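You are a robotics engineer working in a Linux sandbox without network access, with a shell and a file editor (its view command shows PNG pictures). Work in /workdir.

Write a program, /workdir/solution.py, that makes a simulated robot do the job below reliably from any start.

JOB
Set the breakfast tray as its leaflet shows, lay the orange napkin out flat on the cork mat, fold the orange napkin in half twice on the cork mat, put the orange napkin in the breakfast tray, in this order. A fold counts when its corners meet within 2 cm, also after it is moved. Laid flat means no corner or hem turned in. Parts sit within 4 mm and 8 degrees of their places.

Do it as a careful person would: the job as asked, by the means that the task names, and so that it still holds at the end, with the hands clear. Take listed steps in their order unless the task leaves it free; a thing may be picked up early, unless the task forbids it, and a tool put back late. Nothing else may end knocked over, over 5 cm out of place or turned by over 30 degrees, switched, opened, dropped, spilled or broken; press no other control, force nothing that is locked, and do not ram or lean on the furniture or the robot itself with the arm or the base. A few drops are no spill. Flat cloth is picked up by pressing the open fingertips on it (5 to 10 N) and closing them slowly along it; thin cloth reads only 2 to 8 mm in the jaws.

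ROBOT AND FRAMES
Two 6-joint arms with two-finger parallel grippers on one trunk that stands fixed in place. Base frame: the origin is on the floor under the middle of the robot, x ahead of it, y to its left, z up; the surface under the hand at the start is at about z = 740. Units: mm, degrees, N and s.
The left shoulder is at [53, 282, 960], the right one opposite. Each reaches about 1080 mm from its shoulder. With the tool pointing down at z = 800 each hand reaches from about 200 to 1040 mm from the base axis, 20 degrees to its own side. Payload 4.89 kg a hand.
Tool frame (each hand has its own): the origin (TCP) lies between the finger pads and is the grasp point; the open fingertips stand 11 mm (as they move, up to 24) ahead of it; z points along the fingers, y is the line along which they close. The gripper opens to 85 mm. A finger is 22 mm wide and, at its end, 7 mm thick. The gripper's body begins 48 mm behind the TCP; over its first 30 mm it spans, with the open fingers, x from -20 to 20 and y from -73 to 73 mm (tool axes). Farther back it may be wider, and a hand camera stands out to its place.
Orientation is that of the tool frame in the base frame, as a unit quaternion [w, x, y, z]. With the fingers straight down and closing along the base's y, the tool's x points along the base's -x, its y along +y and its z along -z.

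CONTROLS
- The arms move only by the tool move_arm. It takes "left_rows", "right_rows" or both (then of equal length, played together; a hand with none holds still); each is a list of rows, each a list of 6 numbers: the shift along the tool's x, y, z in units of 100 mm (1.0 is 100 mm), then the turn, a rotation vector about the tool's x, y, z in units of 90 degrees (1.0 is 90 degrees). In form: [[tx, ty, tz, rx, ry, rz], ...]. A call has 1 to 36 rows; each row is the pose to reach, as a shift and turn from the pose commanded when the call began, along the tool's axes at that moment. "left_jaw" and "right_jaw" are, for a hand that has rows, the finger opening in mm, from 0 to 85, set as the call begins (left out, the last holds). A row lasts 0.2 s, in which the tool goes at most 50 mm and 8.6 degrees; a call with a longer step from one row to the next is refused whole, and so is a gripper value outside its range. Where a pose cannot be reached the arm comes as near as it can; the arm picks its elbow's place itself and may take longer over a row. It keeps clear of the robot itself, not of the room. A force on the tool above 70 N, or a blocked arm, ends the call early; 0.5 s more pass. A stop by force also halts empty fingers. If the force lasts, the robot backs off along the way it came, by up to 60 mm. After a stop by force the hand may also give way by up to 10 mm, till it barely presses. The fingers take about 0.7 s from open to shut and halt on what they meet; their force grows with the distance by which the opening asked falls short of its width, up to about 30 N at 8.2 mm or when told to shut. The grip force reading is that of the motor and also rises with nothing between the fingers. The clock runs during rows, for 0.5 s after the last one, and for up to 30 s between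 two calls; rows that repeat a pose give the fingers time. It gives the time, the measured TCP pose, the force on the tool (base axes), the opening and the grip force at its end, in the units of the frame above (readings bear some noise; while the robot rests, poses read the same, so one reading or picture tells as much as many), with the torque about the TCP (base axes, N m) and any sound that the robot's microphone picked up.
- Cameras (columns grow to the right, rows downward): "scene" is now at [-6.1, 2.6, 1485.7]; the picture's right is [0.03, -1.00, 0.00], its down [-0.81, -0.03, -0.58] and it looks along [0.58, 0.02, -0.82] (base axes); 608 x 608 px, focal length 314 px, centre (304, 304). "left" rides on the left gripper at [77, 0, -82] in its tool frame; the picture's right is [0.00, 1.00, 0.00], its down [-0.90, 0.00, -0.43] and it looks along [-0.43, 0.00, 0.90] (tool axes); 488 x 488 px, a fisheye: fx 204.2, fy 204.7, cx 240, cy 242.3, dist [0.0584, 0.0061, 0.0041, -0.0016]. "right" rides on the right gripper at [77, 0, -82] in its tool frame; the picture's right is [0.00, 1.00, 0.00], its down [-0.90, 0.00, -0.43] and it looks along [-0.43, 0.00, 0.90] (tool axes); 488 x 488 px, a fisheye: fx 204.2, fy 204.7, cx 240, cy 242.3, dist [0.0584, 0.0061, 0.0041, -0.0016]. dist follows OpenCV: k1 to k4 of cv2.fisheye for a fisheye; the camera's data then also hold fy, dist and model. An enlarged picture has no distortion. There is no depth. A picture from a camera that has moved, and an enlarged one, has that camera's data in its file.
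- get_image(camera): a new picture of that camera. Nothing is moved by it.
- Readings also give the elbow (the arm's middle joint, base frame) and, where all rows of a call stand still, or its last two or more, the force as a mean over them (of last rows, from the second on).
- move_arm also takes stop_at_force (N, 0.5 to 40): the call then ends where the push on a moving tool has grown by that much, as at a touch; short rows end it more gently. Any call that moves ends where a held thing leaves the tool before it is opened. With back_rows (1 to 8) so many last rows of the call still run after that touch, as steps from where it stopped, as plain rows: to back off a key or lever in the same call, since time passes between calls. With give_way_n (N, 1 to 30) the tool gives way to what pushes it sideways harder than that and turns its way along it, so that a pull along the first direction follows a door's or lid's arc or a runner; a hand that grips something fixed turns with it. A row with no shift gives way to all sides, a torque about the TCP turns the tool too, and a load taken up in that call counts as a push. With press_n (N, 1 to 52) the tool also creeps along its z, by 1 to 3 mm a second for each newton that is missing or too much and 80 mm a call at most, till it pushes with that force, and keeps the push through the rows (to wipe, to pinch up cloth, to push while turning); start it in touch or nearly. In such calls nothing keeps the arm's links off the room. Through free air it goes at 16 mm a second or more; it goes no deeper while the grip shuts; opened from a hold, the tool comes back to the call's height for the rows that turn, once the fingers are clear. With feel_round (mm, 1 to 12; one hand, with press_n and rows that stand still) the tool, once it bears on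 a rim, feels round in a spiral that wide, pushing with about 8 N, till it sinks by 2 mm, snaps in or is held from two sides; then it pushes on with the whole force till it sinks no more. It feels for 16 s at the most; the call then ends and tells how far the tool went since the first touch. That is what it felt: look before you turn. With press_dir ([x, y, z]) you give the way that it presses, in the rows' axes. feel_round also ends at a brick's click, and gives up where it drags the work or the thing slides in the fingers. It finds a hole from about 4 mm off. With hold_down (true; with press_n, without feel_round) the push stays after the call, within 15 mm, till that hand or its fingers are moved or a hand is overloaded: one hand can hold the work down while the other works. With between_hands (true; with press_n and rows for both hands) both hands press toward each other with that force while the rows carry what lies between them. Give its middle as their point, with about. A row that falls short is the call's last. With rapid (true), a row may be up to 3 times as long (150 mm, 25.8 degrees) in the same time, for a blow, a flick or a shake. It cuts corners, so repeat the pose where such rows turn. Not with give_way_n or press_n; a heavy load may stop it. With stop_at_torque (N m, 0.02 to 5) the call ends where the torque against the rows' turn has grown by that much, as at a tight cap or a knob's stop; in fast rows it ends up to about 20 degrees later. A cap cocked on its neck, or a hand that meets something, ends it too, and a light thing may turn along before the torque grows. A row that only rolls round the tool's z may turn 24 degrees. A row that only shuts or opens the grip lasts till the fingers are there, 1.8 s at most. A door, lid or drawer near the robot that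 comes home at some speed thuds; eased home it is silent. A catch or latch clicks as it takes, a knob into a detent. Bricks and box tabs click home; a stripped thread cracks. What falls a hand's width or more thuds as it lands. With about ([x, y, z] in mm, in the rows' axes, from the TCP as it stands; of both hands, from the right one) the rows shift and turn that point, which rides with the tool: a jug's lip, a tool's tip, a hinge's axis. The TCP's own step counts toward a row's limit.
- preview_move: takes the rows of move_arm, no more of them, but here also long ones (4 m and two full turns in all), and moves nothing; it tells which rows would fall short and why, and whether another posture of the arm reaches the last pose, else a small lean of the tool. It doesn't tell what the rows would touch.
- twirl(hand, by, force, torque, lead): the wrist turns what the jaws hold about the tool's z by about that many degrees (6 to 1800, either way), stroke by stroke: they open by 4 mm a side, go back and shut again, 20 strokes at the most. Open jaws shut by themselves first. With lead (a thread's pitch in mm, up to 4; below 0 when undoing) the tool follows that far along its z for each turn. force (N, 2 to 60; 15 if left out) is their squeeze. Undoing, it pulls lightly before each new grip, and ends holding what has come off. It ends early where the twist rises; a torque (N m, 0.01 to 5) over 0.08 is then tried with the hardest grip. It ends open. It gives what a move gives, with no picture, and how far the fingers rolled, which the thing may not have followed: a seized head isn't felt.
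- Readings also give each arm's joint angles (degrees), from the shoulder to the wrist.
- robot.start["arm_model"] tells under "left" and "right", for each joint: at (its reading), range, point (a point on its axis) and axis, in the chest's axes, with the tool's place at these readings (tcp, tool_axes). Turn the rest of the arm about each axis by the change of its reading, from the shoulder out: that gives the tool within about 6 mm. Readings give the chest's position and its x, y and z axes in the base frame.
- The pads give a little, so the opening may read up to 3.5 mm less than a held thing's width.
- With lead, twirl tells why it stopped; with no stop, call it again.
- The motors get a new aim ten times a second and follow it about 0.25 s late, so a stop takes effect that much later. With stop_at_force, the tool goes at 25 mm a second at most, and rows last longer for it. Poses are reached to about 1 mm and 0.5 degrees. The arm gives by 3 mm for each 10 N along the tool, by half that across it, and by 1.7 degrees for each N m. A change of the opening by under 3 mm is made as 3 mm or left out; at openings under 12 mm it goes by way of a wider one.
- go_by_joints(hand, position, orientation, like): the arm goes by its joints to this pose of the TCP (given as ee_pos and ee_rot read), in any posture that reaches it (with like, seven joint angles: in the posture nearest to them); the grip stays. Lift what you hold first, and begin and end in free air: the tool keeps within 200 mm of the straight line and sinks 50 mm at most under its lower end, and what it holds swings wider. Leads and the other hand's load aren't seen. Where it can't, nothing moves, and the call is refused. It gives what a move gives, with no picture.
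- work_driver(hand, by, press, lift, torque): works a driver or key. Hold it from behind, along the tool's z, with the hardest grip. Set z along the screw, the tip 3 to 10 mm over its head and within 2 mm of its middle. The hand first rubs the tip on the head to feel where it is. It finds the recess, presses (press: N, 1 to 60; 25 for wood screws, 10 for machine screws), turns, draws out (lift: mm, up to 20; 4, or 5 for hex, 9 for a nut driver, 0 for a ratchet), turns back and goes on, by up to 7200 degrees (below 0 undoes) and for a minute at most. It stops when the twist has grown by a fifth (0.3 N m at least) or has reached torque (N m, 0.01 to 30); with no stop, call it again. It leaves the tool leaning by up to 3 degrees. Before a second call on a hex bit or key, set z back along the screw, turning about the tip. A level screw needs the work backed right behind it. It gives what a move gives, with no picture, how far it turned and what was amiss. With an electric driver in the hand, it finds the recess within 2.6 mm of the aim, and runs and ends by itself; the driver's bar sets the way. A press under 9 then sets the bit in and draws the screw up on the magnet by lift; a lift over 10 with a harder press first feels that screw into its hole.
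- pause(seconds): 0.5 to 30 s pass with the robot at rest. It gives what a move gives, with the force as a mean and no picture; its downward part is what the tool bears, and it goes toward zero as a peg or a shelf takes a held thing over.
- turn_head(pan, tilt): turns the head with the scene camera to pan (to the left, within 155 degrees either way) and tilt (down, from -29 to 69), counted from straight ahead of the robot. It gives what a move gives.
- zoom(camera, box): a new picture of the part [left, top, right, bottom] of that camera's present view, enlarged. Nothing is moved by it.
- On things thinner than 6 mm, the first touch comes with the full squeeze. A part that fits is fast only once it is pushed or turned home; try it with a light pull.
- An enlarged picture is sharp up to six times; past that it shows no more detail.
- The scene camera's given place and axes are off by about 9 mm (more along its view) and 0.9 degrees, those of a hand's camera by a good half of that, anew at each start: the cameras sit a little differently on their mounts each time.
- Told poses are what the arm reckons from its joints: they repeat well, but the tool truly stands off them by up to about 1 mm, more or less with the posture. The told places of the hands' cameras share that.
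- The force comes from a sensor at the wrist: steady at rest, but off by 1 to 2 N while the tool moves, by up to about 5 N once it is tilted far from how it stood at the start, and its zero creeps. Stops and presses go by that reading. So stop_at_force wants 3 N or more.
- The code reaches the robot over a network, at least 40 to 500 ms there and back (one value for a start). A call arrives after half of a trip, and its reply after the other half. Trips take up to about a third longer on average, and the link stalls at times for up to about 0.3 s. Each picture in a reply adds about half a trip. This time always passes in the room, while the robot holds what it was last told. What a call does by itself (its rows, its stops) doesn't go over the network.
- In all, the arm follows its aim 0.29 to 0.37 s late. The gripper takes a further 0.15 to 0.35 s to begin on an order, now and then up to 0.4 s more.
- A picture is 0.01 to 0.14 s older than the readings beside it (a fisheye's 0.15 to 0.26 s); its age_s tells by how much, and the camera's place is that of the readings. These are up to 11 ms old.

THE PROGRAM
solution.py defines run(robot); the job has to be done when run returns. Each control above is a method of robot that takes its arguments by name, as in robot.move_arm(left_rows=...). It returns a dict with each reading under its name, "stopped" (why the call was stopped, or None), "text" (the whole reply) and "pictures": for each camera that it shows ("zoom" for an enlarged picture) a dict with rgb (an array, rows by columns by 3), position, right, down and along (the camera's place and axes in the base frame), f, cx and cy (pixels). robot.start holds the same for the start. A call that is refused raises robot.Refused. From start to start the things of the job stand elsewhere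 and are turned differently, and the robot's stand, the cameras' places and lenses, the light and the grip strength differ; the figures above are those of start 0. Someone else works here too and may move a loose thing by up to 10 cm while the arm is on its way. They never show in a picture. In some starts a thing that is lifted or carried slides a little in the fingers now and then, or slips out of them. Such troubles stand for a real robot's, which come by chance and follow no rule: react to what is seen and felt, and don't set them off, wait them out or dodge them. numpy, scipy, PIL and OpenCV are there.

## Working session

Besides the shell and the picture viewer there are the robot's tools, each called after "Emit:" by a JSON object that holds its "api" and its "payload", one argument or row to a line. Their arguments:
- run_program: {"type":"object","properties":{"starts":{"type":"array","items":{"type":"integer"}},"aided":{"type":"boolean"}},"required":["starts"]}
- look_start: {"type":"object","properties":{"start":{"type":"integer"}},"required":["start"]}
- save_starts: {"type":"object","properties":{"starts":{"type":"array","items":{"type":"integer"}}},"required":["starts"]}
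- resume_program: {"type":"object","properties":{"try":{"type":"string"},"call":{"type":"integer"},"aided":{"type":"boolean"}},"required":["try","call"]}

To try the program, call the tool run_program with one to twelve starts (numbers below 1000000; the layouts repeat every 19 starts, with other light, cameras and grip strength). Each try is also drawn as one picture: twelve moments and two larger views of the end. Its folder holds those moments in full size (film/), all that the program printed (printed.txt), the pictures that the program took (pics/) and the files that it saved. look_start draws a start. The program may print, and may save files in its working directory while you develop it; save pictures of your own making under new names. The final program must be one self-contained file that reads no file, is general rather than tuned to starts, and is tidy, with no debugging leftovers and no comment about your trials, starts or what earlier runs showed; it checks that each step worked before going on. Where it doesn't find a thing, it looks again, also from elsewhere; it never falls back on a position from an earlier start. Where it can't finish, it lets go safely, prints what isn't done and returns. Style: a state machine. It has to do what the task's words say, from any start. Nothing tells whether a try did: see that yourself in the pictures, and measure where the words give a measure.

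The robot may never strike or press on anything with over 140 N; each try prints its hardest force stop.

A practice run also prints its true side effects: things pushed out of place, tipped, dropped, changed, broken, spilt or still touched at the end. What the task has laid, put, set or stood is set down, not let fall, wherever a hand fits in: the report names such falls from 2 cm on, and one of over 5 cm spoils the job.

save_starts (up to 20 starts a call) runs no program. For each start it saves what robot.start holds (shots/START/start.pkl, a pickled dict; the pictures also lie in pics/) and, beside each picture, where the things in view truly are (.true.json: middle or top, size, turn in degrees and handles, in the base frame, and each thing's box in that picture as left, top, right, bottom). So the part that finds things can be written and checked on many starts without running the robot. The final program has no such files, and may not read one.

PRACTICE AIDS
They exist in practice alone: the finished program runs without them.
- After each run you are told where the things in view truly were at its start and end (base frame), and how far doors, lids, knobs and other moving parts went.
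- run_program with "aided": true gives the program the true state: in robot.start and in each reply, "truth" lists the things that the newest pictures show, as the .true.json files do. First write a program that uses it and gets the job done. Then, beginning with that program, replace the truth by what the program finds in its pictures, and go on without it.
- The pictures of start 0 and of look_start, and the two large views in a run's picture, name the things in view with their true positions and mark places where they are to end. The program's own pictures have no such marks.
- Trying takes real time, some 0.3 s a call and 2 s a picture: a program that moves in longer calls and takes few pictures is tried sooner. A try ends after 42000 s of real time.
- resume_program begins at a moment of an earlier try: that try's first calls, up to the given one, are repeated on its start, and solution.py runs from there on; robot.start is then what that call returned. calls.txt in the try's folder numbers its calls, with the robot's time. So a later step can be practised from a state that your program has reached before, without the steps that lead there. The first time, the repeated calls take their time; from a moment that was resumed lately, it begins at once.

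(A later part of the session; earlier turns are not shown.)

```bash
cd /workdir && cat dev/p7_napkin.py
```

```text
PINCH_OPENING = 52.0
PINCH_FORCE = 7.0

# depth: how far inside the cloth's outline the middle of the open fingers comes down.
# tilt: if the outer finger is tilted down beside the cloth, it sweeps all layers up against the inner one.
Pinch = namedtuple("Pinch", "opening depth tilt")
ON_TOP = Pinch(42.0, 0.0, 0.0)
WIDER = Pinch(54.0, 0.0, 0.0)
TWO_LAYERS = Pinch(42.0, 16.5, 1.5)
FOUR_LAYERS = Pinch(36.0, 14.0, 4.0)

RIDGE = 16.0
EDGE_INSET = 8.0
CORNER_CLEARANCE = 65.0
LONGEST_HANG = 1.18 * NAPKIN_SIDE
RIGHTMOST = -165.0
JUT = 19.0
# The lower fingertip's way under the jutting end: (ahead of the table's edge, above the table's top).
SCOOP = ((-30, 30), (-30, -30), (-3, -30), (-3, -30), (-3, -14), (-6, 0), (-6, 7))
SCOOP_GAPE = 42.0
# The second fold's way: (share of the span, height per span, share of the hand's first slant).
PAGE_TURN = ((0.03, 0.1, 1), (0.2, 0.29, 0.8), (0.5, 0.38, 0), (0.8, 0.23, -0.7), (0.95, 0.07, -0.7), (1, 0, -0.7))


def beside(edge, inset=EDGE_INSET):
    """The place, just inside an edge, for a pinch that closes along that edge."""
    return Corner(edge.tip + inset * heading(edge.inward), edge.inward + 90)


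def turned_to(yaw, closing):
    """The hand's heading nearest to `yaw` at which its fingers close along the bearing `closing`."""
    return yaw + wrap(closing - 90.0 - yaw, 180.0)


def poised(hand, hold, opening, height):
    """The pose that has both fingertips at the same height above a hold."""
    down = leaning(hand, hold, opening, level_tips=True)
    return within_reach(hand, Pose(down.p + 11 * abs(down.R[2, 0]) * UP - height * down.R[:, 2], down.R))


def pinchable(hand, hold, opening, inside):
    """The hold, or the least turned one a little further `inside`, that level fingertips reach; or None."""
    for turn in sorted(range(-90, 91, 10), key=abs):
        option = Hold(hold.tip + opening / 2 * abs(np.sin(np.radians(turn))) * inside, hold.yaw + turn)
        pose = poised(hand, option, opening, 0)
        if norm(level(pose.p + tip_length(opening) * pose.R[:, 2] - option.tip)) < 3:
            return option
    return None


class ClothHandling(PartRighting):
    """The moves by which the hands watch, pinch, carry and lay the napkin."""

    def __init__(self, body):
        super().__init__(body)
        self.holds = {}

    def effort(self, tips):
        """How awkward it is to have the fingertips at {hand: place}."""
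        cost = sum(strain(hand, tip) ** 2 / 50 + 0.01 * norm(tip - shoulder(hand)) for hand, tip in tips.items())
        if len(tips) == 2:
            outward = bearing(sum(unit(tip - shoulder(hand)) for hand, tip in tips.items()))
            cost += 4 * (wrap(bearing(tips["left"] - tips["right"]) - outward - 90) / 45) ** 8
        return cost

    def share_out(self, items, place=lambda item: item):
        """Gives one or two items to the hands that reach their places best."""
        options = [dict(zip(hands, items)) for hands in itertools.permutations(SIDE, len(items))]
        return min(options, key=lambda option: self.effort({hand: place(option[hand]) for hand in option}))

    def best_hand(self, *places):
        return min((hand for hand in SIDE if hand not in self.holds),
                   key=lambda hand: sum(self.effort({hand: place}) for place in places))

    def approach(self, goals, jaws):
        """Brings hands to their goals, once an idle hand is out of their way."""
        idle = {hand: self.parking(hand) for hand in SIDE if hand not in goals and hand not in self.holds}
        goals = {**idle, **goals}

        def one_by_one():
            return all([self.body.travel({hand: goal}, HOVER_Z, settle=2) for hand, goal in goals.items()])

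        return self.body.travel(goals, HOVER_Z, jaws=jaws, settle=2) or one_by_one() or one_by_one()

    def watch(self, around, half):
        """The napkin as a free hand sees it from above, or None."""
        hand = self.best_hand(around)
        eye = around + sum(60 * unit(around - hold.tip) for hold in self.holds.values())
        self.approach({hand: camera_over(hand, at_height(eye, TABLE_Z + 1.2 * half), bearing(eye - shoulder(hand)))}, 85)
        return find_cloth(self.body.zoom(hand, circle(around, half)), around, 1.3 * half)

    def pinch(self, corners, kind=ON_TOP):
        """Pinches the cloth at {hand: corner}; tells whether every hand has got it."""
        body, opening = self.body, kind.opening
        sweep = opening / 2 if kind.tilt else 0.0

        def hold(hand):
            corner = corners[hand]
            easy = bearing(corner.tip - shoulder(hand))
            partner = {**self.holds, **corners}.get(OTHER[hand])
            if partner:
                camera_away = 0.7 if norm(partner.tip - corner.tip) < 180 else 0.3 * (len(corners) - 1)
                easy += camera_away * wrap(bearing(partner.tip - corner.tip) - easy)
            tip = self.surface(corner.tip + (kind.depth + sweep) * heading(corner.inward))
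            return pinchable(hand, Hold(tip, turned_to(easy, corner.inward)), opening, heading(corner.inward - 90))

        def pose(hand, height):
            (place, turn), inward = poised(hand, holds[hand], opening, height), corners[hand].inward
            outer_finger_down = spin(heading(inward - 90), kind.tilt)
            return Pose(place - sweep * heading(inward), outer_finger_down @ turn)

        holds = {hand: hold(hand) for hand in corners}
        if not (all(holds.values()) and self.approach({hand: pose(hand, 45) for hand in corners}, opening)
                and body.move({hand: [pose(hand, 5)] for hand in corners}, speed=120)):
            return False
        body.stay(corners, 3, press_n=PINCH_FORCE)
        step = {hand: sweep / 3 * heading(corner.inward) for hand, corner in corners.items()}
        for share in (2 / 3, 1 / 3) if sweep else (1 / 3,):
            body.nudge(step, 3, share * opening, press_n=PINCH_FORCE)
        body.nudge(step, 3, 0)
        body.nudge(dict.fromkeys(corners, 14 * UP), 4)
        self.holds.update(holds)
        return self.gripping()

    def seize(self, corners):
        """Pinches, and pinches more widely with a hand that has come up empty."""
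        for kind in (ON_TOP, WIDER):
            if self.pinch(corners, kind):
                return True
            self.release([hand for hand in corners if self.body.opening(hand) <= 0.4])
            corners = {hand: corner for hand, corner in corners.items() if hand not in self.holds}
            if not corners:
                break
        return False

    def press_corner(self, tip, inward, clearance):
        """Strokes outward over a corner, at a clearance from the mat, and presses it down."""
        opening, inside = 30.0, heading(inward)
        for hand in sorted(SIDE, key=lambda hand: self.effort({hand: tip})):
            yaw = turned_to(bearing(tip - shoulder(hand)), inward)
            hold = pinchable(hand, Hold(self.surface(tip + 27 * inside), yaw), opening, inside)
            if hold:
                ready, *stroke = (poised(hand, hold._replace(tip=hold.tip + back * inside), opening, clearance + up)
                                  for back, up in ((48, 45), (42, 12), (22, 2), (0, 0)))
                if self.approach({hand: ready}, opening) and self.body.move({hand: stroke}, 60):
                    self.body.stay([hand], 6, press_n=5)
                    self.body.nudge({hand: 30 * UP}, 3)
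                return

    def gripping(self):
        return all(self.body.opening(hand) > 0.4 for hand in self.holds)

    def carry(self, stages, speed=200.0):
        """Takes the holding hands through [{hand: hold}]; tells whether they still have the cloth."""
        paths = {hand: [] for hand in self.holds}
        for stage in stages:
            count = 1 + int(max(max(norm(stage[hand].tip - hold.tip) / (speed * ROW_SECONDS),
                                    norm(np.subtract(stage[hand][1:], hold[1:])) / ROW_TURN)
                                for hand, hold in self.holds.items()))
            for hand, hold in self.holds.items():
                steps = zip(*(np.linspace(now, then, count + 1) for now, then in zip(hold, stage[hand])))
                paths[hand] += [leaning(hand, Hold(*step)) for step in steps][1:]
            self.holds = dict(stage)
        for _ in range(3):
            if self.body.move(paths, speed=245):
                return self.gripping()
            if not (self.body.felt_slip() and self.gripping()):
                break
            done = np.argmin(sum(norm([pose.p - self.body.pose(hand).p for pose in paths[hand]]) for hand in paths))
            paths = {hand: path[done:] for hand, path in paths.items()}
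        return False

    def lifted(self, height):
        return {hand: hold._replace(tip=at_height(hold.tip, MAT_Z + height)) for hand, hold in self.holds.items()}

    def release(self, hands=SIDE):
        """Opens hands and lifts them off; the last ones to carry the cloth set it down first."""
        body = self.body
        hands = [hand for hand in hands if self.holds.pop(hand, None)]
        drops = {hand: MAT_Z + 50 - body.pose(hand).p[2] for hand in hands if body.opening(hand) > 0.4}
        if not self.holds and any(drop < -10 for drop in drops.values()):
            body.move({hand: [within_reach(hand, body.shifted(hand, drop * UP))] for hand, drop in drops.items()}, 150)
        if hands:
            body.stay(hands, 2, jaws=PINCH_OPENING)
            body.move({hand: [body.raised(hand, HOVER_Z - 50)] for hand in hands}, speed=100)

    def abreast(self, middle, way, width):
        """The places of the holding hands on either side of `middle`, across the bearing `way`."""
        if len(self.holds) == 1:
            return dict.fromkeys(self.holds, middle)
        return self.share_out([middle + side * width / 2 * heading(way + 90.0) for side in (-1, 1)])

    def lay_effort(self, tail, way, width, length, drag):
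        ends = self.abreast(tail + length * heading(way), way, width)
        starts = {hand: tip + (length + 15) * UP - (length + drag) * heading(way) for hand, tip in ends.items()}
        local = self.mat.local(np.array([*ends.values(), *starts.values()]))
        astray = np.maximum(np.maximum((-195, RIGHTMOST) - local, local - (210, 400)), 0)
        return self.effort(ends) + self.effort(starts) / 2 + np.sum(astray ** 2) / 10

    def plan_lay(self, width, length, drag, worker, turns):
        """Where to leave the cloth's tail for the worker hand, and which way to draw it."""
        def cost(option):
            tail, way = option
            ends = self.abreast(tail + length * heading(way), way, width)
            tails = tail + np.outer((-30, 110), heading(way))
            widest = self.mat.local(tail + 0.5 * length * heading(way))
            return (self.lay_effort(tail, way, width, length, drag)
                    + 3 * self.effort({**ends, worker: (tail + ends.get(worker, tail)) / 2})
                    + 0.05 * norm(tail - self.mat.centre)
                    + 5 * np.maximum(self.mat.outside_by(tails), 0).sum() + np.sum(np.minimum(widest + 50, 0) ** 2) / 5)

        spots = itertools.product(range(-120, 151, 30), repeat=2)
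        return min(((self.mat.point(*spot, MAT_Z), self.mat.yaw + turn)
                    for spot in spots for turn in turns), key=cost)

    def tauten(self):
        """Draws the hands apart till they feel the cloth between them; tells how much width that gained."""
        apart = unit(self.holds["left"].tip - self.holds["right"].tip)

        def wider(by):
            return {hand: hold._replace(tip=hold.tip + by / 2 * SIDE[hand] * apart) for hand, hold in self.holds.items()}

        def span():
            return (self.body.fingertips("left") - self.body.fingertips("right")) @ apart

        before = span()
        self.body.move({hand: [leaning(hand, hold)] for hand, hold in wider(130).items()}, speed=10, stop_at_force=3.5)
        gain = span() - before - 5
        self.holds = wider(gain)
        return gain

    def lay(self, tail, way, width, length, drag, slack=False, flap=0.0, sides=None):
        """Lets the held cloth hang free, then draws it along `way` while lowering it.

        A flap that hangs in front of the hands is kept off the table till the end.
        `sides` may tell in which direction from the middle each hand is to be.
        """
        def stages(*path):
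            return [{hand: self.holds[hand]._replace(tip=tail + ahead * heading(way) + width / 2 * side + height * UP,
                                                     yaw=yaws[hand])
                     for hand, side in sides.items()} for ahead, height in path]

        head = tail + length * heading(way)
        sides = sides or {hand: unit(tip - head) for hand, tip in self.abreast(head, way, width).items()}
        if len(sides) == 1:
            yaws = {hand: turned_to(bearing(head - shoulder(hand)), way) for hand in sides}
        else:
            turn = wrap(bearing(sides["left"]) - bearing(self.holds["left"].tip - self.holds["right"].tip))
            yaws = {hand: hold.yaw + turn for hand, hold in self.holds.items()}
        hanging, touching = (-drag, length + 20), (55 - drag, length - 25)
        if not (self.carry([self.lifted(0.7 * length)]) and self.carry(stages(hanging) * 5)):
            return False
        if slack:
            width += self.tauten()
            rightmost = self.mat.local(head + width / 2 * sides["right"])[1]
            tail = tail + max(RIGHTMOST - rightmost, 0) * self.mat.left
        return (self.carry(stages(hanging, hanging, touching, (length + 35 - drag, 25 + flap)), 130)
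                and self.carry(stages((length - 15, 15 + flap), (length, 6), (length, 6)), 80))


class NapkinSpreading(ClothHandling):
    """States that lay the napkin out flat on the mat. They pinch clear of its corners, which would stay creased."""

    def __init__(self, body):
        super().__init__(body)
        self.cloth = self.expected = self.tail = self.length = None
        self.worker, self.spreadings = "right", 0
        self.just_spread = self.pressed = False

    def find_napkin(self):
        tries = self.attempt("find the napkin", 8)
        self.steps_done = 1
        self.release()
        cloth = self.watch(self.mat.point(0, (280, 0, -300, 450)[tries % 4], MAT_Z), 300)
        if cloth is None:
            return self.find_napkin
        self.expected = cloth.centre
        return self.inspect_napkin

    def near_sides(self):
        return self.cloth.sides_by_hem(self.mat.yaw + 180, CORNER_CLEARANCE)

    def inspect_napkin(self):
        self.attempt("lay the napkin out flat", 30)
        self.steps_done = 1
        self.release()
        self.cloth = cloth = self.watch(self.expected, 250)
        if cloth is None:
            return self.find_napkin
        self.expected, moved = cloth.centre, norm(cloth.centre - self.expected)
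        if moved > 80:
            return self.inspect_napkin
        whole = (NAPKIN_SIDE - 15, NAPKIN_SIDE + 15)
< truncated lines 295-318 >
... - tip), 3)
        self.pressed = True
        if curled:
            return self.inspect_napkin
        if max(gap for _, gap in gaps) < np.interp(self.spreadings, (2, 5), (15, 27)):
            return self.fold_once
        return self.turn_over if self.near_sides() else self.take_heap

    def regroup(self):
        """Goes on with a hand that still has the napkin, if there is one."""
        holders = [hand for hand in self.holds if self.body.opening(hand) > 0.4]
        self.release(set(SIDE) - set(holders[:1]))
        self.approach({}, 85)
        self.length = LONGEST_HANG
        return self.draw_out if holders else self.inspect_napkin

    def take_heap(self):
        self.length = 0.9 * NAPKIN_SIDE
        hand = self.best_hand(self.cloth.centre)
        middle = Corner(self.cloth.centre, bearing(self.cloth.centre - shoulder(hand)) + 90)
        return self.draw_out if self.seize({hand: middle}) else self.inspect_napkin

    def draw_out(self):
        """Hangs the napkin from one hand and lays it out long; a corner ends up as its tail."""
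        (holder,), (self.worker,) = self.holds, set(SIDE) - set(self.holds)
        tail, way = self.plan_lay(0, self.length, 140, self.worker, range(0, 360, 15))
        self.expected = tail + 0.55 * self.length * heading(way)
        self.cloth = self.lay(tail, way, 0, self.length, 140) and self.watch(tail + 100 * heading(way), 200)
        if self.cloth:
            reach = norm(self.holds[holder].tip - self.cloth.outline).max()
            if reach < 0.91 * NAPKIN_SIDE:
                self.release()
            if reach < NAPKIN_SIDE / 2:
                self.cloth = self.watch(self.cloth.centre, 200)
        if not self.cloth:
            return self.inspect_napkin
        self.tail = self.cloth.farthest_corner(-heading(way))
        return self.take_edge

    def take_edge(self):
        """Pinches the straighter of the two edges that meet at the tail; a tight bundle is taken nearer its tip."""
        tries = self.attempt("get hold of an edge of the napkin", 24)
        self.length = LONGEST_HANG
        self.worker = self.best_hand(self.tail.tip, self.mat.point(0, 300))
        clearance = CORNER_CLEARANCE if self.cloth.area > 0.22 * NAPKIN_SIDE ** 2 else CORNER_CLEARANCE / 2
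        edges = [self.cloth.along_from(self.tail, way * clearance) for way in (-1, 1)]
        edge, other = sorted(edges, key=lambda edge: abs(edge.angle - 180) - norm(edge.tip - self.tail.tip)
                             - 0.1 * edge.tip @ self.mat.ahead + 50 * (abs(self.mat.outside_by(edge.tip)) < 30))
        if not self.seize({self.worker: beside(edge, 13 + 6 * (tries % 3 == 2))}):
            return self.regroup if tries % 2 else self.inspect_napkin
        if (edge.tip - other.tip) @ self.mat.ahead > 0:
            self.worker = OTHER[self.worker]
        return self.lay_across if len(self.holds) == 2 else self.draw_out

    def lay_across(self):
        """Stretches the napkin between both hands, and lays it down with its tail toward the robot."""
        width, length = norm(level(self.holds["left"].tip - self.holds["right"].tip)) - 20, 0.8 * NAPKIN_SIDE
        tail, way = self.plan_lay(width, length, 70, self.worker, range(-45, 46, 15))
        if not self.lay(tail, way, width, length, 70, slack=True):
            return self.regroup
        self.expected = (self.holds["left"].tip + self.holds["right"].tip - length * heading(way)) / 2 - 6 * UP
        self.release([self.worker])
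        self.cloth = self.watch(self.expected, 230)
        if not self.cloth or self.near_sides():
            return self.inspect_napkin
        self.tail = self.cloth.farthest_corner(-heading(way - 25 * SIDE[self.worker]))
        return self.take_next_edge

    def take_next_edge(self):
        """Moves the free hand on to the edge on its own side of the tail; now and then it starts afresh."""
        if self.attempt("work along the napkin's edges", 32) % 4 == 3:
            return self.regroup
        hand, self.worker = self.worker, OTHER[self.worker]
        edge = self.cloth.along_from(self.tail, -SIDE[hand] * CORNER_CLEARANCE)
        return self.lay_across if self.seize({hand: beside(edge, 10)}) else self.regroup

    def seize_sides(self):
        return self.seize(self.share_out([beside(edge) for edge in self.near_sides()], lambda grip: grip.tip))

    def take_sides(self):
        return self.spread if self.seize_sides() else self.inspect_napkin

    def turn_over(self):
        """Has the napkin laid on its other face, so that what is tucked under comes on top."""
        self.just_spread = False
        return self.lay_across if self.seize_sides() else self.inspect_napkin

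    def spread(self):
        """Lays the napkin toward the robot, so that the flap in front of the hands unfolds over the table's edge."""
        length = NAPKIN_SIDE - CORNER_CLEARANCE - RIDGE
        width = norm(self.holds["left"].tip - self.holds["right"].tip) - 8
        tail = self.mat.point(TABLE_FRONT - 30 + length, 0, MAT_Z)
        self.expected = self.mat.point(-80, 0, MAT_Z)
        if not self.lay(tail, self.mat.yaw + 180, width, length, 90, slack=True, flap=40):
            return self.regroup
        self.release(self.share_out([self.mat.point(100, 0, MAT_Z)]))
        self.cloth = self.watch(self.expected, 220)
        if not self.cloth or self.cloth.area < 0.5 * NAPKIN_SIDE ** 2:
            return self.regroup
        self.release()
        self.spreadings += 1
        self.just_spread, self.pressed = True, False
        return self.slide_back

    def slide_back(self):
        """Presses on the napkin near its far hem, and slides it to the middle of the mat."""
        body = self.body
        hem = self.cloth.side_facing(self.mat.ahead)
        start, end = hem.tip - 40 * self.mat.ahead, self.mat.point(NAPKIN_SIDE / 2 - 40, 0, MAT_Z)
        hand = self.best_hand(start, end)
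        hold = Hold(start, self.mat.yaw)
        last = poised(hand, hold._replace(tip=end), 85, 3)
        first = Pose(last.p + start - end, last.R)
        if self.approach({hand: above(first, 40)}, 85) and body.move({hand: [first]}, 120):
            body.stay([hand], 2, press_n=4)
            body.nudge({hand: end - start}, 16, press_n=4)
            body.nudge({hand: 30 * UP}, 2)
        self.expected = self.mat.point(0, 0, MAT_Z)
        return self.inspect_napkin


class NapkinServing(NapkinSpreading):
    """States that fold the napkin and put it in the tray."""

    def __init__(self, body):
        super().__init__(body)
        self.closed_side = None
        self.bite = self.grips_tried = 0

    def scoop_hold(self, left, slant, ahead, up, opening):
        """The hand, and the slanted hold that has its lower fingertip this far from the table's edge."""
        tip = self.mat.point(TABLE_FRONT + ahead, left, TABLE_Z + up)
        hand = self.best_hand(self.mat.point(200, left))
        yaw = turned_to(bearing(tip - shoulder(hand)), self.mat.yaw)
        across = spin(self.mat.left, -slant) @ self.mat.ahead
        return hand, Hold(tip + opening / 2 * across, yaw, slant * np.sign(wrap(self.mat.yaw - yaw)))

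    def scoop_way(self, left, slant):
        """The hand, its opening, and the poses that take its lower finger under the jutting end."""
        opening = SCOOP_GAPE / np.sin(np.radians(slant))
        holds = [self.scoop_hold(left, slant, *place, opening) for place in SCOOP]
        return holds[0][0], opening, [leaning(*hold, opening) for hold in holds]

    def scoop_slant(self, left):
        """The greatest slant for which the trunk leaves room; 0 if there is none."""
        for slant in range(55, 33, -3):
            hand, _, poses = self.scoop_way(left, slant)
            if all(clear_of_trunk(hand, pose) for pose in poses):
                return slant
        return 0

    def plan_strip(self):
        """Where to lay the napkin once folded: if the trunk leaves room, with one end over the table's edge."""
        left = max((0, -20, -40), key=lambda left: self.scoop_slant(left + 15))
        return self.mat.point(TABLE_FRONT - JUT + NAPKIN_SIDE / 2 if self.scoop_slant(left + 15) else 0, left, MAT_Z)

    def fold_once(self):
        """Pinches up both ends of the fold line, and lays the two hanging halves down on each other."""
        self.steps_done, self.grips_tried = 2, -1
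        mat, half = self.mat, NAPKIN_SIDE / 2
        far = self.best_hand(mat.point(half, 0))
        sides = {far: mat.ahead, OTHER[far]: -mat.ahead}
        edges = {hand: beside(self.cloth.side_facing(side)) for hand, side in sides.items()}
        self.expected, width = self.plan_strip(), norm(edges["left"].tip - edges["right"].tip)
        if not self.pinch(edges):
            return self.inspect_napkin
        laid = self.lay(self.expected + half / 2 * mat.left, mat.yaw - 90, width, half - RIDGE, 70, sides=sides)
        return self.check_strip if laid else self.regroup

    def check_strip(self):
        self.release()
        self.cloth, half = self.watch(self.expected, 210), NAPKIN_SIDE / 2
        self.grips_tried += 1
        if not (self.grips_tried < 3 and self.cloth
                and self.cloth.measures((half - 11, half + 11), (NAPKIN_SIDE - 18, NAPKIN_SIDE + 18), 20)):
            return self.inspect_napkin
        return self.scoop_end if self.jut() > 5 else self.sweep_end

    def strip_end(self, sign):
        """The place to hold at the strip's far (1) or near (-1) end."""
        crease = self.cloth.corner_facing(sign * self.mat.ahead - self.mat.left)
        return self.cloth.edge_near(crease + 82 * self.mat.left, bearing(-sign * self.mat.ahead))

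    def jut(self):
        return TABLE_FRONT + NAPKIN_SIDE - self.mat.local(self.strip_end(1).tip)[0]

    def scoop_end(self):
        """Brings a finger up under the end that juts over the table's edge, and grips both layers flat."""
        body, left = self.body, self.mat.local(self.strip_end(-1).tip)[1]
        slant = max(self.scoop_slant(left) - 7 * self.grips_tried, 31)
        hand, opening, (ready, *way_in) = self.scoop_way(left, slant)
        if not (self.approach({hand: ready}, opening) and body.move({hand: way_in}, 60, settle=1)):
            return self.check_strip
        for narrower in np.linspace(opening, 20, 4)[1:]:
            _, hold = self.scoop_hold(left, slant, *SCOOP[-1], narrower)
            body.move({hand: [body.pose(hand), leaning(hand, hold, narrower)]}, 15, narrower)
        body.stay([hand], jaws=0)
        self.holds[hand], self.bite = hold, self.jut()
        return self.fold_twice if self.gripping() else self.check_strip

    def sweep_end(self):
        """Sweeps up an end that lies on the mat."""
        end, self.bite = self.strip_end(-1), TWO_LAYERS.depth + TWO_LAYERS.opening / 2
        hand = self.best_hand(end.tip, self.strip_end(1).tip)
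        return self.fold_twice if self.pinch({hand: end}, TWO_LAYERS) else self.check_strip

    def fold_twice(self):
        """Turns the held end of the strip over onto the other end."""
        (hand, (start, yaw, slant)), = self.holds.items()
        ahead, far_end = self.mat.ahead, self.strip_end(1).tip
        open_corner = self.cloth.farthest_corner(ahead + 0.6 * self.mat.left).tip
        span = ((open_corner - start) @ ahead - self.bite + 4) * ahead + 5 * self.mat.left
        holds = [Hold(at_height(start + share * span, MAT_Z + 12 + rise * norm(span)), yaw, tilt * slant)
                 for share, rise, tilt in PAGE_TURN]
        if self.carry([{hand: hold} for hold in holds], 100):
            self.body.stay([hand], jaws=20)
            self.body.move({hand: [leaning(hand, holds[-1]._replace(tip=holds[-1].tip + 12 * (ahead + UP)))]}, 30)
        self.release()
        self.expected, self.closed_side = far_end - NAPKIN_SIDE / 4 * ahead, heading(self.mat.yaw - 135)
        self.cloth = self.watch(self.expected, 160)
        return self.press_top_corner if self.is_square() else self.inspect_napkin

    def is_square(self):
        side = (NAPKIN_SIDE / 2 - 12, NAPKIN_SIDE / 2 + 14)
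        return self.cloth is not None and self.cloth.measures(side, side, 16)

    def press_top_corner(self):
        """Presses down the one corner that no other layer weighs on."""
        tip = self.cloth.corner_facing(-self.closed_side)
        self.press_corner(tip, bearing(self.cloth.centre - tip), 11)
        self.cloth = self.watch(self.cloth.centre, 160)
        return self.check_tray if self.is_square() else self.inspect_napkin

    def check_tray(self):
        """Makes sure where the tray stands now."""
        self.attempt("find the tray again", 3)
        self.steps_done = 3
        self.approach({"right": camera_over("right", self.tray.point(-30, 30, 1050), self.tray.yaw)}, 85)
        rough = find_slab(self.body.look("right"), TRAY_SIZE, self.tray.centre, self.tray.yaw)
        view = self.body.zoom("right", circle(self.tray.centre, 250))
        tray, seen = max((refine_slab(view, guess) for guess in (self.tray, rough) if guess), key=lambda fit: fit[1])
        if seen < 0.3:
            return self.check_tray
        self.tray = tray
        return self.serve

    def serve(self):
        """Draws the folded napkin by its closed corner, low over the rim and into the tray."""
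        self.attempt("put the napkin in the tray", 6)
        corner = self.cloth.corner_facing(self.closed_side)
        way, goal, lead = bearing(corner - self.cloth.centre), self.tray.point(0, 38, TRAY_FLOOR_Z), 74.0
        if self.pinch({"right": Corner(corner, way + 180)}, FOUR_LAYERS):
            stages = [self.lifted(20)]
            tip, yaw, _ = self.holds["right"]
            while norm(goal - tip + lead * heading(way)) > 110 and len(stages) < 25:
                turn = np.clip(wrap(bearing(goal - tip) - way), -20, 20)
                way, yaw = way + turn, yaw + turn
                tip = at_height(tip + 30 * heading(way), MAT_Z + 45)
                stages.append({"right": Hold(tip, yaw)})
            stages += [{"right": Hold(goal + share * lead * heading(way) + height * UP, yaw)}
                       for share, height in ((0.3, 35), (1, 10))][len(stages) == 1:]
            self.carry(stages, 80)
            self.closed_side = heading(way + wrap(yaw_of(self.body.pose("right")) - yaw))
            self.expected = at_height(self.body.fingertips("right") - lead * self.closed_side, TRAY_FLOOR_Z)
        self.release()
        return self.check_served

    def check_served(self):
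        self.cloth = self.watch(self.expected, 160)
        if not self.is_square():
            return self.inspect_napkin
        if self.tray.outside_by(self.cloth.outline).max() > 0:
            return self.serve
        self.steps_done = 4
        return None

    def stand_clear(self):
        """Sets down whatever the hands hold, and takes them away from the work."""
        self.release()
        if self.holding():
            self.start_over()
        self.approach({}, 85)
```

```bash
cd /workdir && sed -n 290,322p dev/p7_napkin.py; cat dev/p4_cloth.py dev/p9_main.py; cat dev/e8.py; cat dev/e9.py
```

```text
            return self.find_napkin
        self.expected, moved = cloth.centre, norm(cloth.centre - self.expected)
        if moved > 80:
            return self.inspect_napkin
        whole = (NAPKIN_SIDE - 15, NAPKIN_SIDE + 15)
        if cloth.measures(whole, whole, 45):
            return self.inspect_corners if self.mat.outside_by(cloth.outline).max() < -3 else self.slide_back
        spread_in_vain, self.just_spread = self.just_spread, False
        if self.near_sides():
            return self.turn_over if spread_in_vain else self.take_sides
        if cloth.area < 0.35 * NAPKIN_SIDE ** 2 or not cloth.corners():
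            return self.take_heap
        self.tail = min(cloth.corners(), key=lambda tail: 2 * abs(tail.angle - 90) - norm(tail.tip - cloth.centre))
        return self.take_edge

    def corner_gaps(self):
        """[(corner, how far the cloth falls short of it)]. The one that will end on top is seen from the side."""
        top = self.cloth.corner_facing(heading(self.mat.yaw - 135))
        eye = at_height(top - 200 * self.mat.left, HOVER_Z - 20)
        self.approach({"right": camera_over("right", eye, self.mat.yaw + 60)}, 85)
        side_view = find_cloth(self.body.zoom("right", circle(top, 85)), top, 55) or self.cloth
        return [(tip, (side_view if norm(tip - top) < 1 else self.cloth).gap_to(tip)) for tip in self.cloth.frame()]

    def inspect_corners(self):
        """Presses curled corners down; if that doesn't help, has the napkin turned onto its other face."""
        gaps = self.corner_gaps()
        curled = [tip for tip, gap in gaps if gap > 11 and not self.pressed]
        for tip in curled:
            self.press_corner(tip, bearing(self.cloth.centre - tip), 3)
        self.pressed = True
        if curled:
            return self.inspect_napkin
        if max(gap for _, gap in gaps) < np.interp(self.spreadings, (2, 5), (15, 27)):

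# ------------------------------------------------------------------ napkin

NAPKIN_SIDE = 292.0

# inward: the bearing that halves the corner's angle; index: its place on the outline.
Corner = namedtuple("Corner", "tip inward angle index", defaults=(180.0, 0))


class Cloth:
    """The napkin's outline on the mat's level, as points 1 mm apart that run anticlockwise."""

    def __init__(self, outline):
        closed = np.vstack([outline, outline[:1]])
        if cv2.contourArea(np.float32(outline[:, :2]), oriented=True) < 0:
            closed = closed[::-1]
        along = np.r_[0, np.cumsum(norm(np.diff(closed, axis=0)))]
        self.outline = np.column_stack([np.interp(np.arange(along[-1]), along, c) for c in closed.T])
        flat = np.float32(self.outline[:, :2])
        moments = cv2.moments(flat)
        self.area = moments["m00"]
        self.centre = vec(moments["m10"] / self.area, moments["m01"] / self.area, outline[0, 2])

    def stretch(self, index, first, last):
        return self.outline[(index + np.linspace(first, last, abs(last - first) + 1).astype(int)) % len(self.outline)]

    def bends(self, span=24):
        """The inner angle at each point of the outline."""
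        before, after = (np.roll(self.outline, k, axis=0) - self.outline for k in (span, -span))
        return (bearing(before) - bearing(after)) % 360

    def corner(self, index):
        tip = self.outline[index]
        sides = [unit(self.stretch(index, 22 * k, 40 * k).mean(0) - self.stretch(index, 4 * k, 22 * k).mean(0))
                 for k in (-1, 1)]
        inward = unit(np.cross(UP, sides[1] - sides[0]))
        near = self.stretch(index, -10, 10)
        tip = tip + inward * ((near - tip) @ inward).min()
        return Corner(tip, bearing(inward), abs(wrap(bearing(sides[0]) - bearing(sides[1]))), index)

    def corners(self, widest=125):
        bends = self.bends()
        sharpest = np.min([np.roll(bends, k) for k in range(-18, 19)], axis=0)
        return [self.corner(index) for index in np.flatnonzero((bends == sharpest) & (bends < widest))]

    def farthest_corner(self, direction):
        """The corner that stands out most that way; sharp ones count as farther."""
        return self.corner(int(np.argmax(self.outline @ direction - 0.4 * np.maximum(self.bends(), 95))))

    def along_from(self, corner, distance):
        """The point of the outline that far on from a corner."""
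        index = (corner.index + int(distance)) % len(self.outline)
        first, *_, last = near = self.stretch(index, -25, 25)
        return Corner(near[10:-10].mean(0), bearing(last - first) + 90, self.bends(32)[index], index)

    def sides_by_hem(self, facing, depth):
        """Both sides' points at a depth from a whole, straight hem that faces roughly that way; or None."""
        turns = facing + np.arange(-60, 61)
        reach = heading(turns) @ self.outline.T
        depths = reach.max(1, keepdims=True) - reach
        best = np.argmax(np.maximum(14 - depths, 0).sum(1))
        hem = depths[best][depths[best] < 14]
        near = depths[best] - np.median(hem) < depth
        ends = [self.along_from(self.corner(index), 0) for index in np.flatnonzero(near != np.roll(near, 1))]
        if len(hem) < 0.65 * NAPKIN_SIDE or len(ends) != 2:
            return None
        square = all(abs(wrap(end.inward - turns[best] - 90, 180.0)) < 22 for end in ends)
        return ends if square and -32 < norm(ends[0].tip - ends[1].tip) - NAPKIN_SIDE < 22 else None

    def frame(self):
        """The corners, in turn, where the straight parts of a four-sided outline would meet."""
        yaw = cv2.minAreaRect(np.float32(self.outline[:, :2]))[2]
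        marks = sorted(int(np.argmax(self.outline @ heading(yaw + turn))) for turn in (45, 135, 225, 315))
        lines = []
        for mark, length in zip(marks, np.diff(marks, append=marks[0] + len(self.outline))):
            side = self.stretch(mark, int(0.12 * length), int(0.88 * length) + 2)
            dx, dy, x, y = cv2.fitLine(np.float32(side[:, :2]), cv2.DIST_L1, 0, 0.01, 0.01).ravel()
            lines.append(vec(-dy, dx, dy * x - dx * y))
        crossings = np.cross(np.roll(lines, 1, axis=0), lines)
        return np.array([at_height(p / (p[2] or 1e-9), self.centre[2]) for p in crossings])

    def gap_to(self, point):
        return norm(self.outline - point).min()

    def measures(self, short, long, bluntness):
        """Whether the outline is a rectangle with sides in these ranges and no corner cut off by more."""
        frame = self.frame()
        lengths = np.sort(norm(frame - np.roll(frame, 1, axis=0)))
        return (short[0] < lengths[0] and lengths[1] < short[1] and long[0] < lengths[2] and lengths[3] < long[1]
                and abs(norm(frame[0] - frame[2]) - norm(frame[1] - frame[3])) < 20
                and max(map(self.gap_to, frame)) < bluntness
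                and self.area > 0.96 * cv2.contourArea(np.float32(frame[:, :2])))

    def edge_near(self, point, inward):
        """The point, shifted along the bearing `inward` onto the outline."""
        nearby = self.outline[np.argsort(norm(self.outline - point))[:40]].mean(0)
        return Corner(point + (nearby - point) @ heading(inward) * heading(inward), inward)

    def middles(self):
        """The middles of the four sides, in turn."""
        tips = [self.outline[np.argmax(self.outline @ (corner - self.centre))] for corner in self.frame()]
        return [self.edge_near((first + last) / 2, bearing(last - first) + 90)
                for first, last in zip(tips, np.roll(tips, -1, axis=0))]

    def side_facing(self, direction):
        return max(self.middles(), key=lambda middle: middle.tip @ direction)

    def corner_facing(self, direction):
        return max(self.frame(), key=lambda corner: corner @ direction)


def find_cloth(view, around, half):
    """The largest orange patch within `half` of a place, or None."""
    plan = Plan(around, half, half / 500)
    mask = view.sample(255 * Colours(view.rgb).mask(-5, 24.5, 0.28), plan.points) > 127
    mask = cv2.morphologyEx(np.uint8(mask), cv2.MORPH_CLOSE, disc(2))
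    found = outlines(cv2.morphologyEx(mask, cv2.MORPH_OPEN, disc(2)))
    if not found or cv2.contourArea(found[0]) * plan.step ** 2 < 400:
        return None
    return Cloth(plan.point(found[0][::4, 0]))



def run(robot):
    job = NapkinServing(Body(robot))
    state = job.find_mat
    try:
        while state:
            state = state()
    except (Stuck, robot.Refused) as trouble:
        print(f"Stopped: {trouble}. Not done: {', '.join(STEPS[job.steps_done:])}.")
    job.stand_clear()
def run(robot):
    spy,job=resumed(robot); job.expected=job.mat.point(0,0,MAT_Z); job.spreadings=1; job.just_spread=True
    s=drive(job,job.inspect_napkin,real=70*60)

_c=ClothHandling.carry
def _carry(job,st,*a,**k):
    if STATE[0]=='fold_twice':
        b=job.body; h=list(job.holds)[0]; NPIC[0]+=1; cv2.imwrite('c%02dg.jpg'%NPIC[0],np.uint8(np.clip(b.zoom(h,circle(b.fingertips(h),45)).rgb[...,::-1],0,255)))
    r=_c(job,st,*a,**k)
    if STATE[0]=='fold_twice': snap(job,list(job.holds.values())[0].tip-60*job.mat.ahead,130)
    return r
ClothHandling.carry=_carry
def run(robot):
    spy=Spy(robot); job=NapkinServing(Body(spy))
    s=drive(job,job.find_mat,real=70*60)
    s=drive(job,s,until=('take_heap','take_edge','take_next_edge'),real=90*60)
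    LOG('END',job.steps_done); print('steps',job.steps_done); job.stand_clear()
```

```bash
cd /workdir && cat dev/p1_base.py dev/p5_body.py
```

```text
"""Sets the breakfast tray, then spreads, folds and serves the napkin.

Lengths are in mm, angles in degrees, and places in the robot's base frame.
"""
import itertools
from collections import Counter, namedtuple

import cv2
import numpy as np
from scipy.optimize import least_squares
from scipy.spatial.transform import Rotation

UP = np.array([0.0, 0.0, 1.0])
SIDE = {"left": 1, "right": -1}
OTHER = {"left": "right", "right": "left"}

TABLE_Z = 740.0
MAT_SIZE = (380.0, 380.0, 3.0)
TRAY_SIZE = (240.0, 330.0, 24.0)
MAT_Z = TABLE_Z + MAT_SIZE[2]
TRAY_FLOOR_Z = TABLE_Z + 6.0
TRAY_RIM_Z = TABLE_Z + TRAY_SIZE[2]
TABLE_FRONT = -225.0  # ahead of the mat's middle

Pose = namedtuple("Pose", "p R")
# tip: where the fingertips are; slant: how far the fingers point to the left of the heading `yaw`.
Hold = namedtuple("Hold", "tip yaw slant", defaults=(0.0,))


# ---------------------------------------------------------------- geometry

def vec(*values):
    return np.array(values, float)


def norm(v):
    return np.linalg.norm(v, axis=-1)


def unit(v):
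    return v / np.maximum(norm(v), 1e-9)[..., None]


def at_height(p, z):
    return vec(p[0], p[1], z)


def level(v):
    return at_height(v, 0.0)


def heading(angle):
    a = np.radians(angle)
    return np.stack([np.cos(a), np.sin(a), np.zeros_like(a)], -1)


def bearing(v):
    return np.degrees(np.arctan2(v[..., 1], v[..., 0]))


def wrap(angle, period=360.0):
    return (angle + period / 2) % period - period / 2


def spin(axis, angle):
    return Rotation.from_rotvec(unit(axis) * np.radians(angle)).as_matrix()


def tool_down(yaw, tilt=0.0):
    """Fingers down, or tilted toward the heading `yaw`; they close across it, with the camera behind."""
    return Rotation.from_euler("ZY", (yaw, 180.0 - tilt), degrees=True).as_matrix()


def circle(centre, radius, count=24):
    return centre + radius * heading(np.arange(count) * 360.0 / count)


class Slab:
    """A box that lies on the table; `ahead` and `left` are its own axes."""

    def __init__(self, size, x, y, yaw):
        self.size, self.place, self.yaw = size, vec(x, y, yaw), yaw
        self.centre = vec(x, y, TABLE_Z)
        self.ahead, self.left = heading(yaw), heading(yaw + 90.0)

    def point(self, ahead, left, z=TABLE_Z):
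        return at_height(self.centre + ahead * self.ahead + left * self.left, z)

    def local(self, points):
        return (points - self.centre) @ np.column_stack([self.ahead, self.left])

    def outside_by(self, points):
        return (np.abs(self.local(points)) - vec(*self.size[:2]) / 2).max(-1)

    def vertices(self):
        a, b, h = self.size
        return np.array([self.point(i * a / 2, j * b / 2, TABLE_Z + k * h)
                         for i in (-1, 1) for j in (-1, 1) for k in (0, 1)])


# ----------------------------------------------------------------- cameras

class View:
    """A picture with its camera; `error` (shift, turn) corrects the camera's told place."""

    def __init__(self, picture, error=(0.0,) * 6):
        self.picture, self.rgb = picture, picture["rgb"]
        told = np.column_stack([picture["right"], picture["down"], picture["along"]])
        self.position = picture["position"] + told @ error[:3]
        self.axes = told @ Rotation.from_rotvec(np.radians(error[3:])).as_matrix()
        self.focal = vec(picture["f"], picture.get("fy", picture["f"]))
        self.middle = vec(picture["cx"], picture["cy"])
        self.dist = picture.get("dist")

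    def _bent(self, angle):
        return angle * np.polyval(np.r_[self.dist[::-1], 1.0], angle ** 2)

    def project(self, points):
        q = (points - self.position) @ self.axes
        if self.dist is None:
            return self.middle + self.focal * q[..., :2] / np.maximum(q[..., 2:], 1.0)
        angle = np.arctan2(norm(q[..., :2]), q[..., 2])
        return self.middle + self.focal * unit(q[..., :2]) * self._bent(angle)[..., None]

    def slopes(self, pixels):
        q = (pixels - self.middle) / self.focal
        if self.dist is None:
            return q
        angles = np.linspace(0.0, 1.5, 300)
        return unit(q) * np.tan(np.interp(norm(q), self._bent(angles), angles))[..., None]

    def on_plane(self, pixels, z):
        rays = self.slopes(pixels) @ self.axes[:, :2].T + self.axes[:, 2]
        return self.position + rays * ((z - self.position[2]) / rays[..., 2:])

    def pixels_per_mm(self, z):
        """The scale, in the picture's middle, of things at this height."""
        return self.focal[0] * self.axes[2, 2] / (z - self.position[2])

    def holds(self, pixels, margin=2):
        return np.all((pixels >= margin) & (pixels < len(self.rgb) - margin), -1)

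    def shows(self, points, margin=2):
        return self.holds(self.project(points), margin)

    def sample(self, image, points):
        return sample(image, self.project(points))

    def zoom_box(self, points):
        """The square of this view whose enlargement frames the points most tightly."""
        size = len(self.rgb)
        wanted = self.slopes(np.clip(self.project(points), 1, size - 1))
        centres = np.arange(8, size, 6)
        x, y, half = (g.ravel() for g in np.meshgrid(centres, centres, np.arange(20, size // 2, 5)))
        fits = (np.minimum(x, y) >= half) & (np.maximum(x, y) + half <= size)
        boxes = np.column_stack([x - half, y - half, x + half, y + half])[fits]
        corners = self.slopes(boxes[:, [[0, 1], [2, 1], [0, 3], [2, 3]]])
        low, high = corners.min(1), corners.max(1)
        centre, span = (low + high) / 2, (high - low).max(1) / 2
        needed = np.maximum(wanted.max(0) - centre, centre - wanted.min(0)).max(1)
        return boxes[np.argmin(span + 20 * np.maximum(needed - span, 0))].tolist()


def sample(image, pixels):
    grid = np.float32(pixels if pixels.ndim == 3 else pixels[None])
    values = cv2.remap(image, grid[..., 0], grid[..., 1], cv2.INTER_LINEAR)
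    return values if pixels.ndim == 3 else values[0]


class Plan:
    """A square grid on a level plane, to look at a picture from straight above."""

    def __init__(self, centre, half, step=1.0):
        self.origin, self.step = centre - vec(half, half, 0), step
        cells = np.arange(int(2 * half / step) + 1)
        self.points = self.point(np.stack(np.meshgrid(cells, cells), -1))

    def point(self, cells):
        return self.origin + self.step * (np.asarray(cells, float) @ np.eye(2, 3))


# ------------------------------------------------------------------- robot

ROW_SECONDS = 0.2
ROW_TURN = 8.0
CALL_ROWS = 36
TRAVEL_SPEED = 230.0
JOINT_RANGE = vec((-165, 165), (-90, 107), (16, 152), (-60, 268), (25, 155), (-170, 170))


def shoulder(hand):
    return vec(60.0, 420.0 * SIDE[hand], 960.0)


def tip_length(opening):
    """How far the fingertips stand ahead of the TCP."""
    return np.sqrt(57.15 ** 2 - (opening / 2 - 5.8) ** 2) - 32.8


def wrist_of(hand, pose):
    """The heading of the arm's plane, the last link's direction, and the joint where that link begins."""
    offset, knuckle, tool = 134.0, 100.0, 242.0
    wrist = pose.p - tool * pose.R[:, 2] - shoulder(hand)
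    swing = bearing(wrist) + SIDE[hand] * np.degrees(np.arcsin(offset / max(norm(wrist[:2]), offset)))
    link = unit(np.cross(pose.R[:, 2], heading(swing + 90.0)))
    return swing, link, wrist - knuckle * link


def joint_angles(hand, pose):
    """The arm's angles for a pose with the elbow up, or None beyond its reach."""
    upper, fore = 425.0, 392.0
    x, z = pose.R[:, 0], pose.R[:, 2]
    swing, link, joint = wrist_of(hand, pose)
    out, hinge = heading(swing), heading(swing + 90.0)
    bend = ((joint @ out) ** 2 + joint[2] ** 2 - upper ** 2 - fore ** 2) / (2 * upper * fore)
    if abs(bend) > 1:
        return None
    elbow = np.arccos(bend)
    lift = np.arctan2(joint @ out, joint[2]) - np.arctan2(fore * np.sin(elbow), upper + fore * bend)
    pitch = lift + elbow + np.arctan2(link[2], link @ out)
    roll = SIDE[hand] * np.arctan2(np.cross(link, x) @ z, -link @ x)
    return np.r_[-SIDE[hand] * swing, np.degrees([lift, elbow, pitch, np.arccos(z @ hinge), roll])]


def reaches(hand, pose):
    angles = joint_angles(hand, pose)
    return angles is not None and bool(np.all((angles > JOINT_RANGE[:, 0]) & (angles < JOINT_RANGE[:, 1])))


def clear_of_trunk(hand, pose):
    """Whether the wrist keeps off the robot's chest and shoulders, and its first joint off the waist."""
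    wrist = level(pose.p - 242.0 * pose.R[:, 2])
    ahead, _, higher = np.maximum(shoulder(hand) + wrist_of(hand, pose)[2] - vec(161, 0, 800), 0)
    return (wrist[0] > 197 and all(norm(wrist - vec(53, 282 * side, 0)) > 225 for side in SIDE.values())
            and np.hypot(ahead, higher) > 66)


def within_reach(hand, pose):
    """The pose, shifted toward a comfortable distance from the shoulder as far as needed."""
    easy = at_height(shoulder(hand) + 550 * unit(level(pose.p - shoulder(hand))), pose.p[2])
    shifted = (Pose(pose.p + share * (easy - pose.p), pose.R) for share in np.linspace(0, 1, 60))
    return next((option for option in shifted if reaches(hand, option)), pose)


def strain(hand, tip):
    """How far a place for the fingertips lies outside the hand's easy reach."""
    arm = tip + 250 * UP - shoulder(hand)
    return max(0.0, norm(arm) - 860, 340 - norm(level(arm)))


def leaning(hand, hold, opening=0.0, level_tips=False):
    """The most upright pose that brings the fingertips to `hold`."""
    outward = bearing(hold.tip - shoulder(hand))
    yaw = np.clip(hold.yaw, *(outward + 10 * SIDE[hand] + vec(-158, 158)))
    if level_tips:
        outward += wrap(yaw - outward, 180.0)
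    wanted = spin(heading(yaw), hold.slant) @ tool_down(yaw)
    leans = range(0, 76, 2) if norm(level(hold.tip - shoulder(hand))) > 550 else sorted(range(-34, 76, 2), key=abs)
    turns = (spin(heading(outward - 90), lean) @ wanted for lean in leans)
    poses = [Pose(hold.tip - tip_length(opening) * R[:, 2], R) for R in turns]
    return next((pose for pose in poses if reaches(hand, pose)), None) or within_reach(hand, poses[21])


def above(pose, height):
    return Pose(pose.p + height * UP, pose.R)


def between(a, b, share):
    turn = Rotation.from_matrix(a.R.T @ b.R).as_rotvec()
    return Pose(a.p + share * (b.p - a.p), a.R @ Rotation.from_rotvec(share * turn).as_matrix())


def turn_between(a, b):
    return np.degrees(Rotation.from_matrix(a.R.T @ b.R).magnitude())


def yaw_of(pose):
    return bearing(pose.R[:, 1]) - 90.0


class Body:
    """The robot's arms and cameras, in base-frame poses."""

    def __init__(self, robot):
        self.robot, self.readings = robot, robot.start
        self.errors = {camera: np.zeros(6) for camera in ("scene", *SIDE)}
        self.full_views, self.casts = {}, {}

    def pose(self, hand):
        w, x, y, z = self.readings[hand + "_ee_rot"]
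        return Pose(vec(*self.readings[hand + "_ee_pos"]), Rotation.from_quat([x, y, z, w]).as_matrix())

    def opening(self, hand):
        return self.readings[hand + "_opening"]

    def force(self, hand):
        return vec(*self.readings[hand + "_ft_force"])

    def felt_slip(self):
        return "left the tool" in (self.readings["stopped"] or "")

    def fingertips(self, hand):
        pose = self.pose(hand)
        return pose.p + tip_length(self.opening(hand)) * pose.R[:, 2]

    def shifted(self, hand, shift):
        pose = self.pose(hand)
        return Pose(pose.p + shift, pose.R)

    def raised(self, hand, z):
        return within_reach(hand, self.shifted(hand, max(z - self.pose(hand).p[2], 0) * UP))

    def _call(self, rows, jaws, **options):
        for hand in rows:
            options[hand + "_rows"] = np.asarray(rows[hand]).tolist()
            if jaws is not None:
                options[hand + "_jaw"] = float(jaws)
        self.readings = self.robot.move_arm(**options)
        return self.readings["stopped"] is None

    def nudge(self, shifts, rows=1, jaws=None, **options):
        """Shifts hands by {hand: vector} from where they were last told to be."""
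        ends = {hand: np.r_[shift @ self.pose(hand).R / 100, 0, 0, 0] for hand, shift in shifts.items()}
        return self._call({hand: np.linspace(0, end, rows + 1)[1:] for hand, end in ends.items()}, jaws, **options)

    def stay(self, hands, rows=1, jaws=None, **options):
        return self.nudge(dict.fromkeys(hands, np.zeros(3)), rows, jaws, **options)

    def move(self, paths, speed=TRAVEL_SPEED, jaws=None, settle=0, **options):
        """Takes hands through {hand: [poses]} in step with each other; tells whether they arrived."""
        steps = [{hand: self.pose(hand) for hand in paths}]
        for k in range(max(map(len, paths.values()))):
            legs = {hand: (steps[-1][hand], path[min(k, len(path) - 1)]) for hand, path in paths.items()}
            count = max(max(norm(b.p - a.p) / (speed * ROW_SECONDS), turn_between(a, b) / ROW_TURN)
                        for a, b in legs.values())
            steps += [{hand: between(*leg, share) for hand, leg in legs.items()}
                      for share in np.linspace(0, 1, int(count) + 2)[1:]]
        steps = steps[1:] + steps[-1:] * settle
        while steps:
            rows = {hand: self._rows(hand, [step[hand] for step in steps[:CALL_ROWS]]) for hand in paths}
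            count = min(map(len, rows.values()))
            if not self._call({hand: rows[hand][:count] for hand in paths}, jaws, **options):
                return False
            if any(norm(self.pose(hand).p - aim.p) > 12 for hand, aim in steps[count - 1].items()):
                return False
            steps, jaws = steps[count - 1:] if count < len(steps) else [], None
        return True

    def _rows(self, hand, poses):
        """The poses as rows, up to where their turn nears half a revolution."""
        now = self.pose(hand)
        rows = (np.r_[(pose.p - now.p) @ now.R / 100, Rotation.from_matrix(now.R.T @ pose.R).as_rotvec() * 2 / np.pi]
                for pose in poses)
        return list(itertools.takewhile(lambda row: norm(row[3:]) < 1.9, rows))

    def route(self, hand, goal, height):
        """A way to `goal` that stays above `height` and turns the wrist through its middle."""
        start = self.raised(hand, height)
        over = within_reach(hand, Pose(at_height(goal.p, max(height, goal.p[2])), goal.R))
        middle = (start.p + over.p) / 2
        outward = bearing(middle - shoulder(hand)) + 12 * SIDE[hand]
        yaws = [wrap(yaw_of(pose) - outward) for pose in (start, over)]
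        halfway = (Pose(middle, tool_down(outward + np.mean(yaws))) if abs(yaws[0] - yaws[1]) > 150
                   else between(start, over, 0.5))
        return [start, within_reach(hand, halfway), over, goal]

    def travel(self, goals, height, **options):
        return self.move({hand: self.route(hand, goal, height) for hand, goal in goals.items()}, **options)

    def _view(self, camera, picture):
        return View({**picture, "rgb": picture["rgb"] / self.casts[camera]}, self.errors[camera])

    def look(self, camera):
        picture = self.robot.get_image(camera=camera)["pictures"][camera]
        self.full_views[camera] = picture, self.pose(camera) if camera in SIDE else None
        self.casts[camera] = colour_cast(cv2.blur(picture["rgb"], (3, 3)), (0.3, 0.22, 0.22))
        return self._view(camera, picture)

    def zoom(self, camera, points):
        """An enlarged view that frames the points."""
        if camera not in self.full_views:
            self.look(camera)
        picture, then = self.full_views[camera]
        if then is not None:
            now = self.pose(camera)
            points = then.p + (points - now.p) @ now.R @ then.R.T
        box = View(picture, self.errors[camera]).zoom_box(points)
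        return self._view(camera, self.robot.zoom(camera=camera, box=box)["pictures"]["zoom"])


def camera_over(hand, point, yaw):
    """The pose, at the point's height, that puts the hand's camera straight above the point."""
    return within_reach(hand, Pose(point + 77.0 * heading(yaw), tool_down(yaw)))
```

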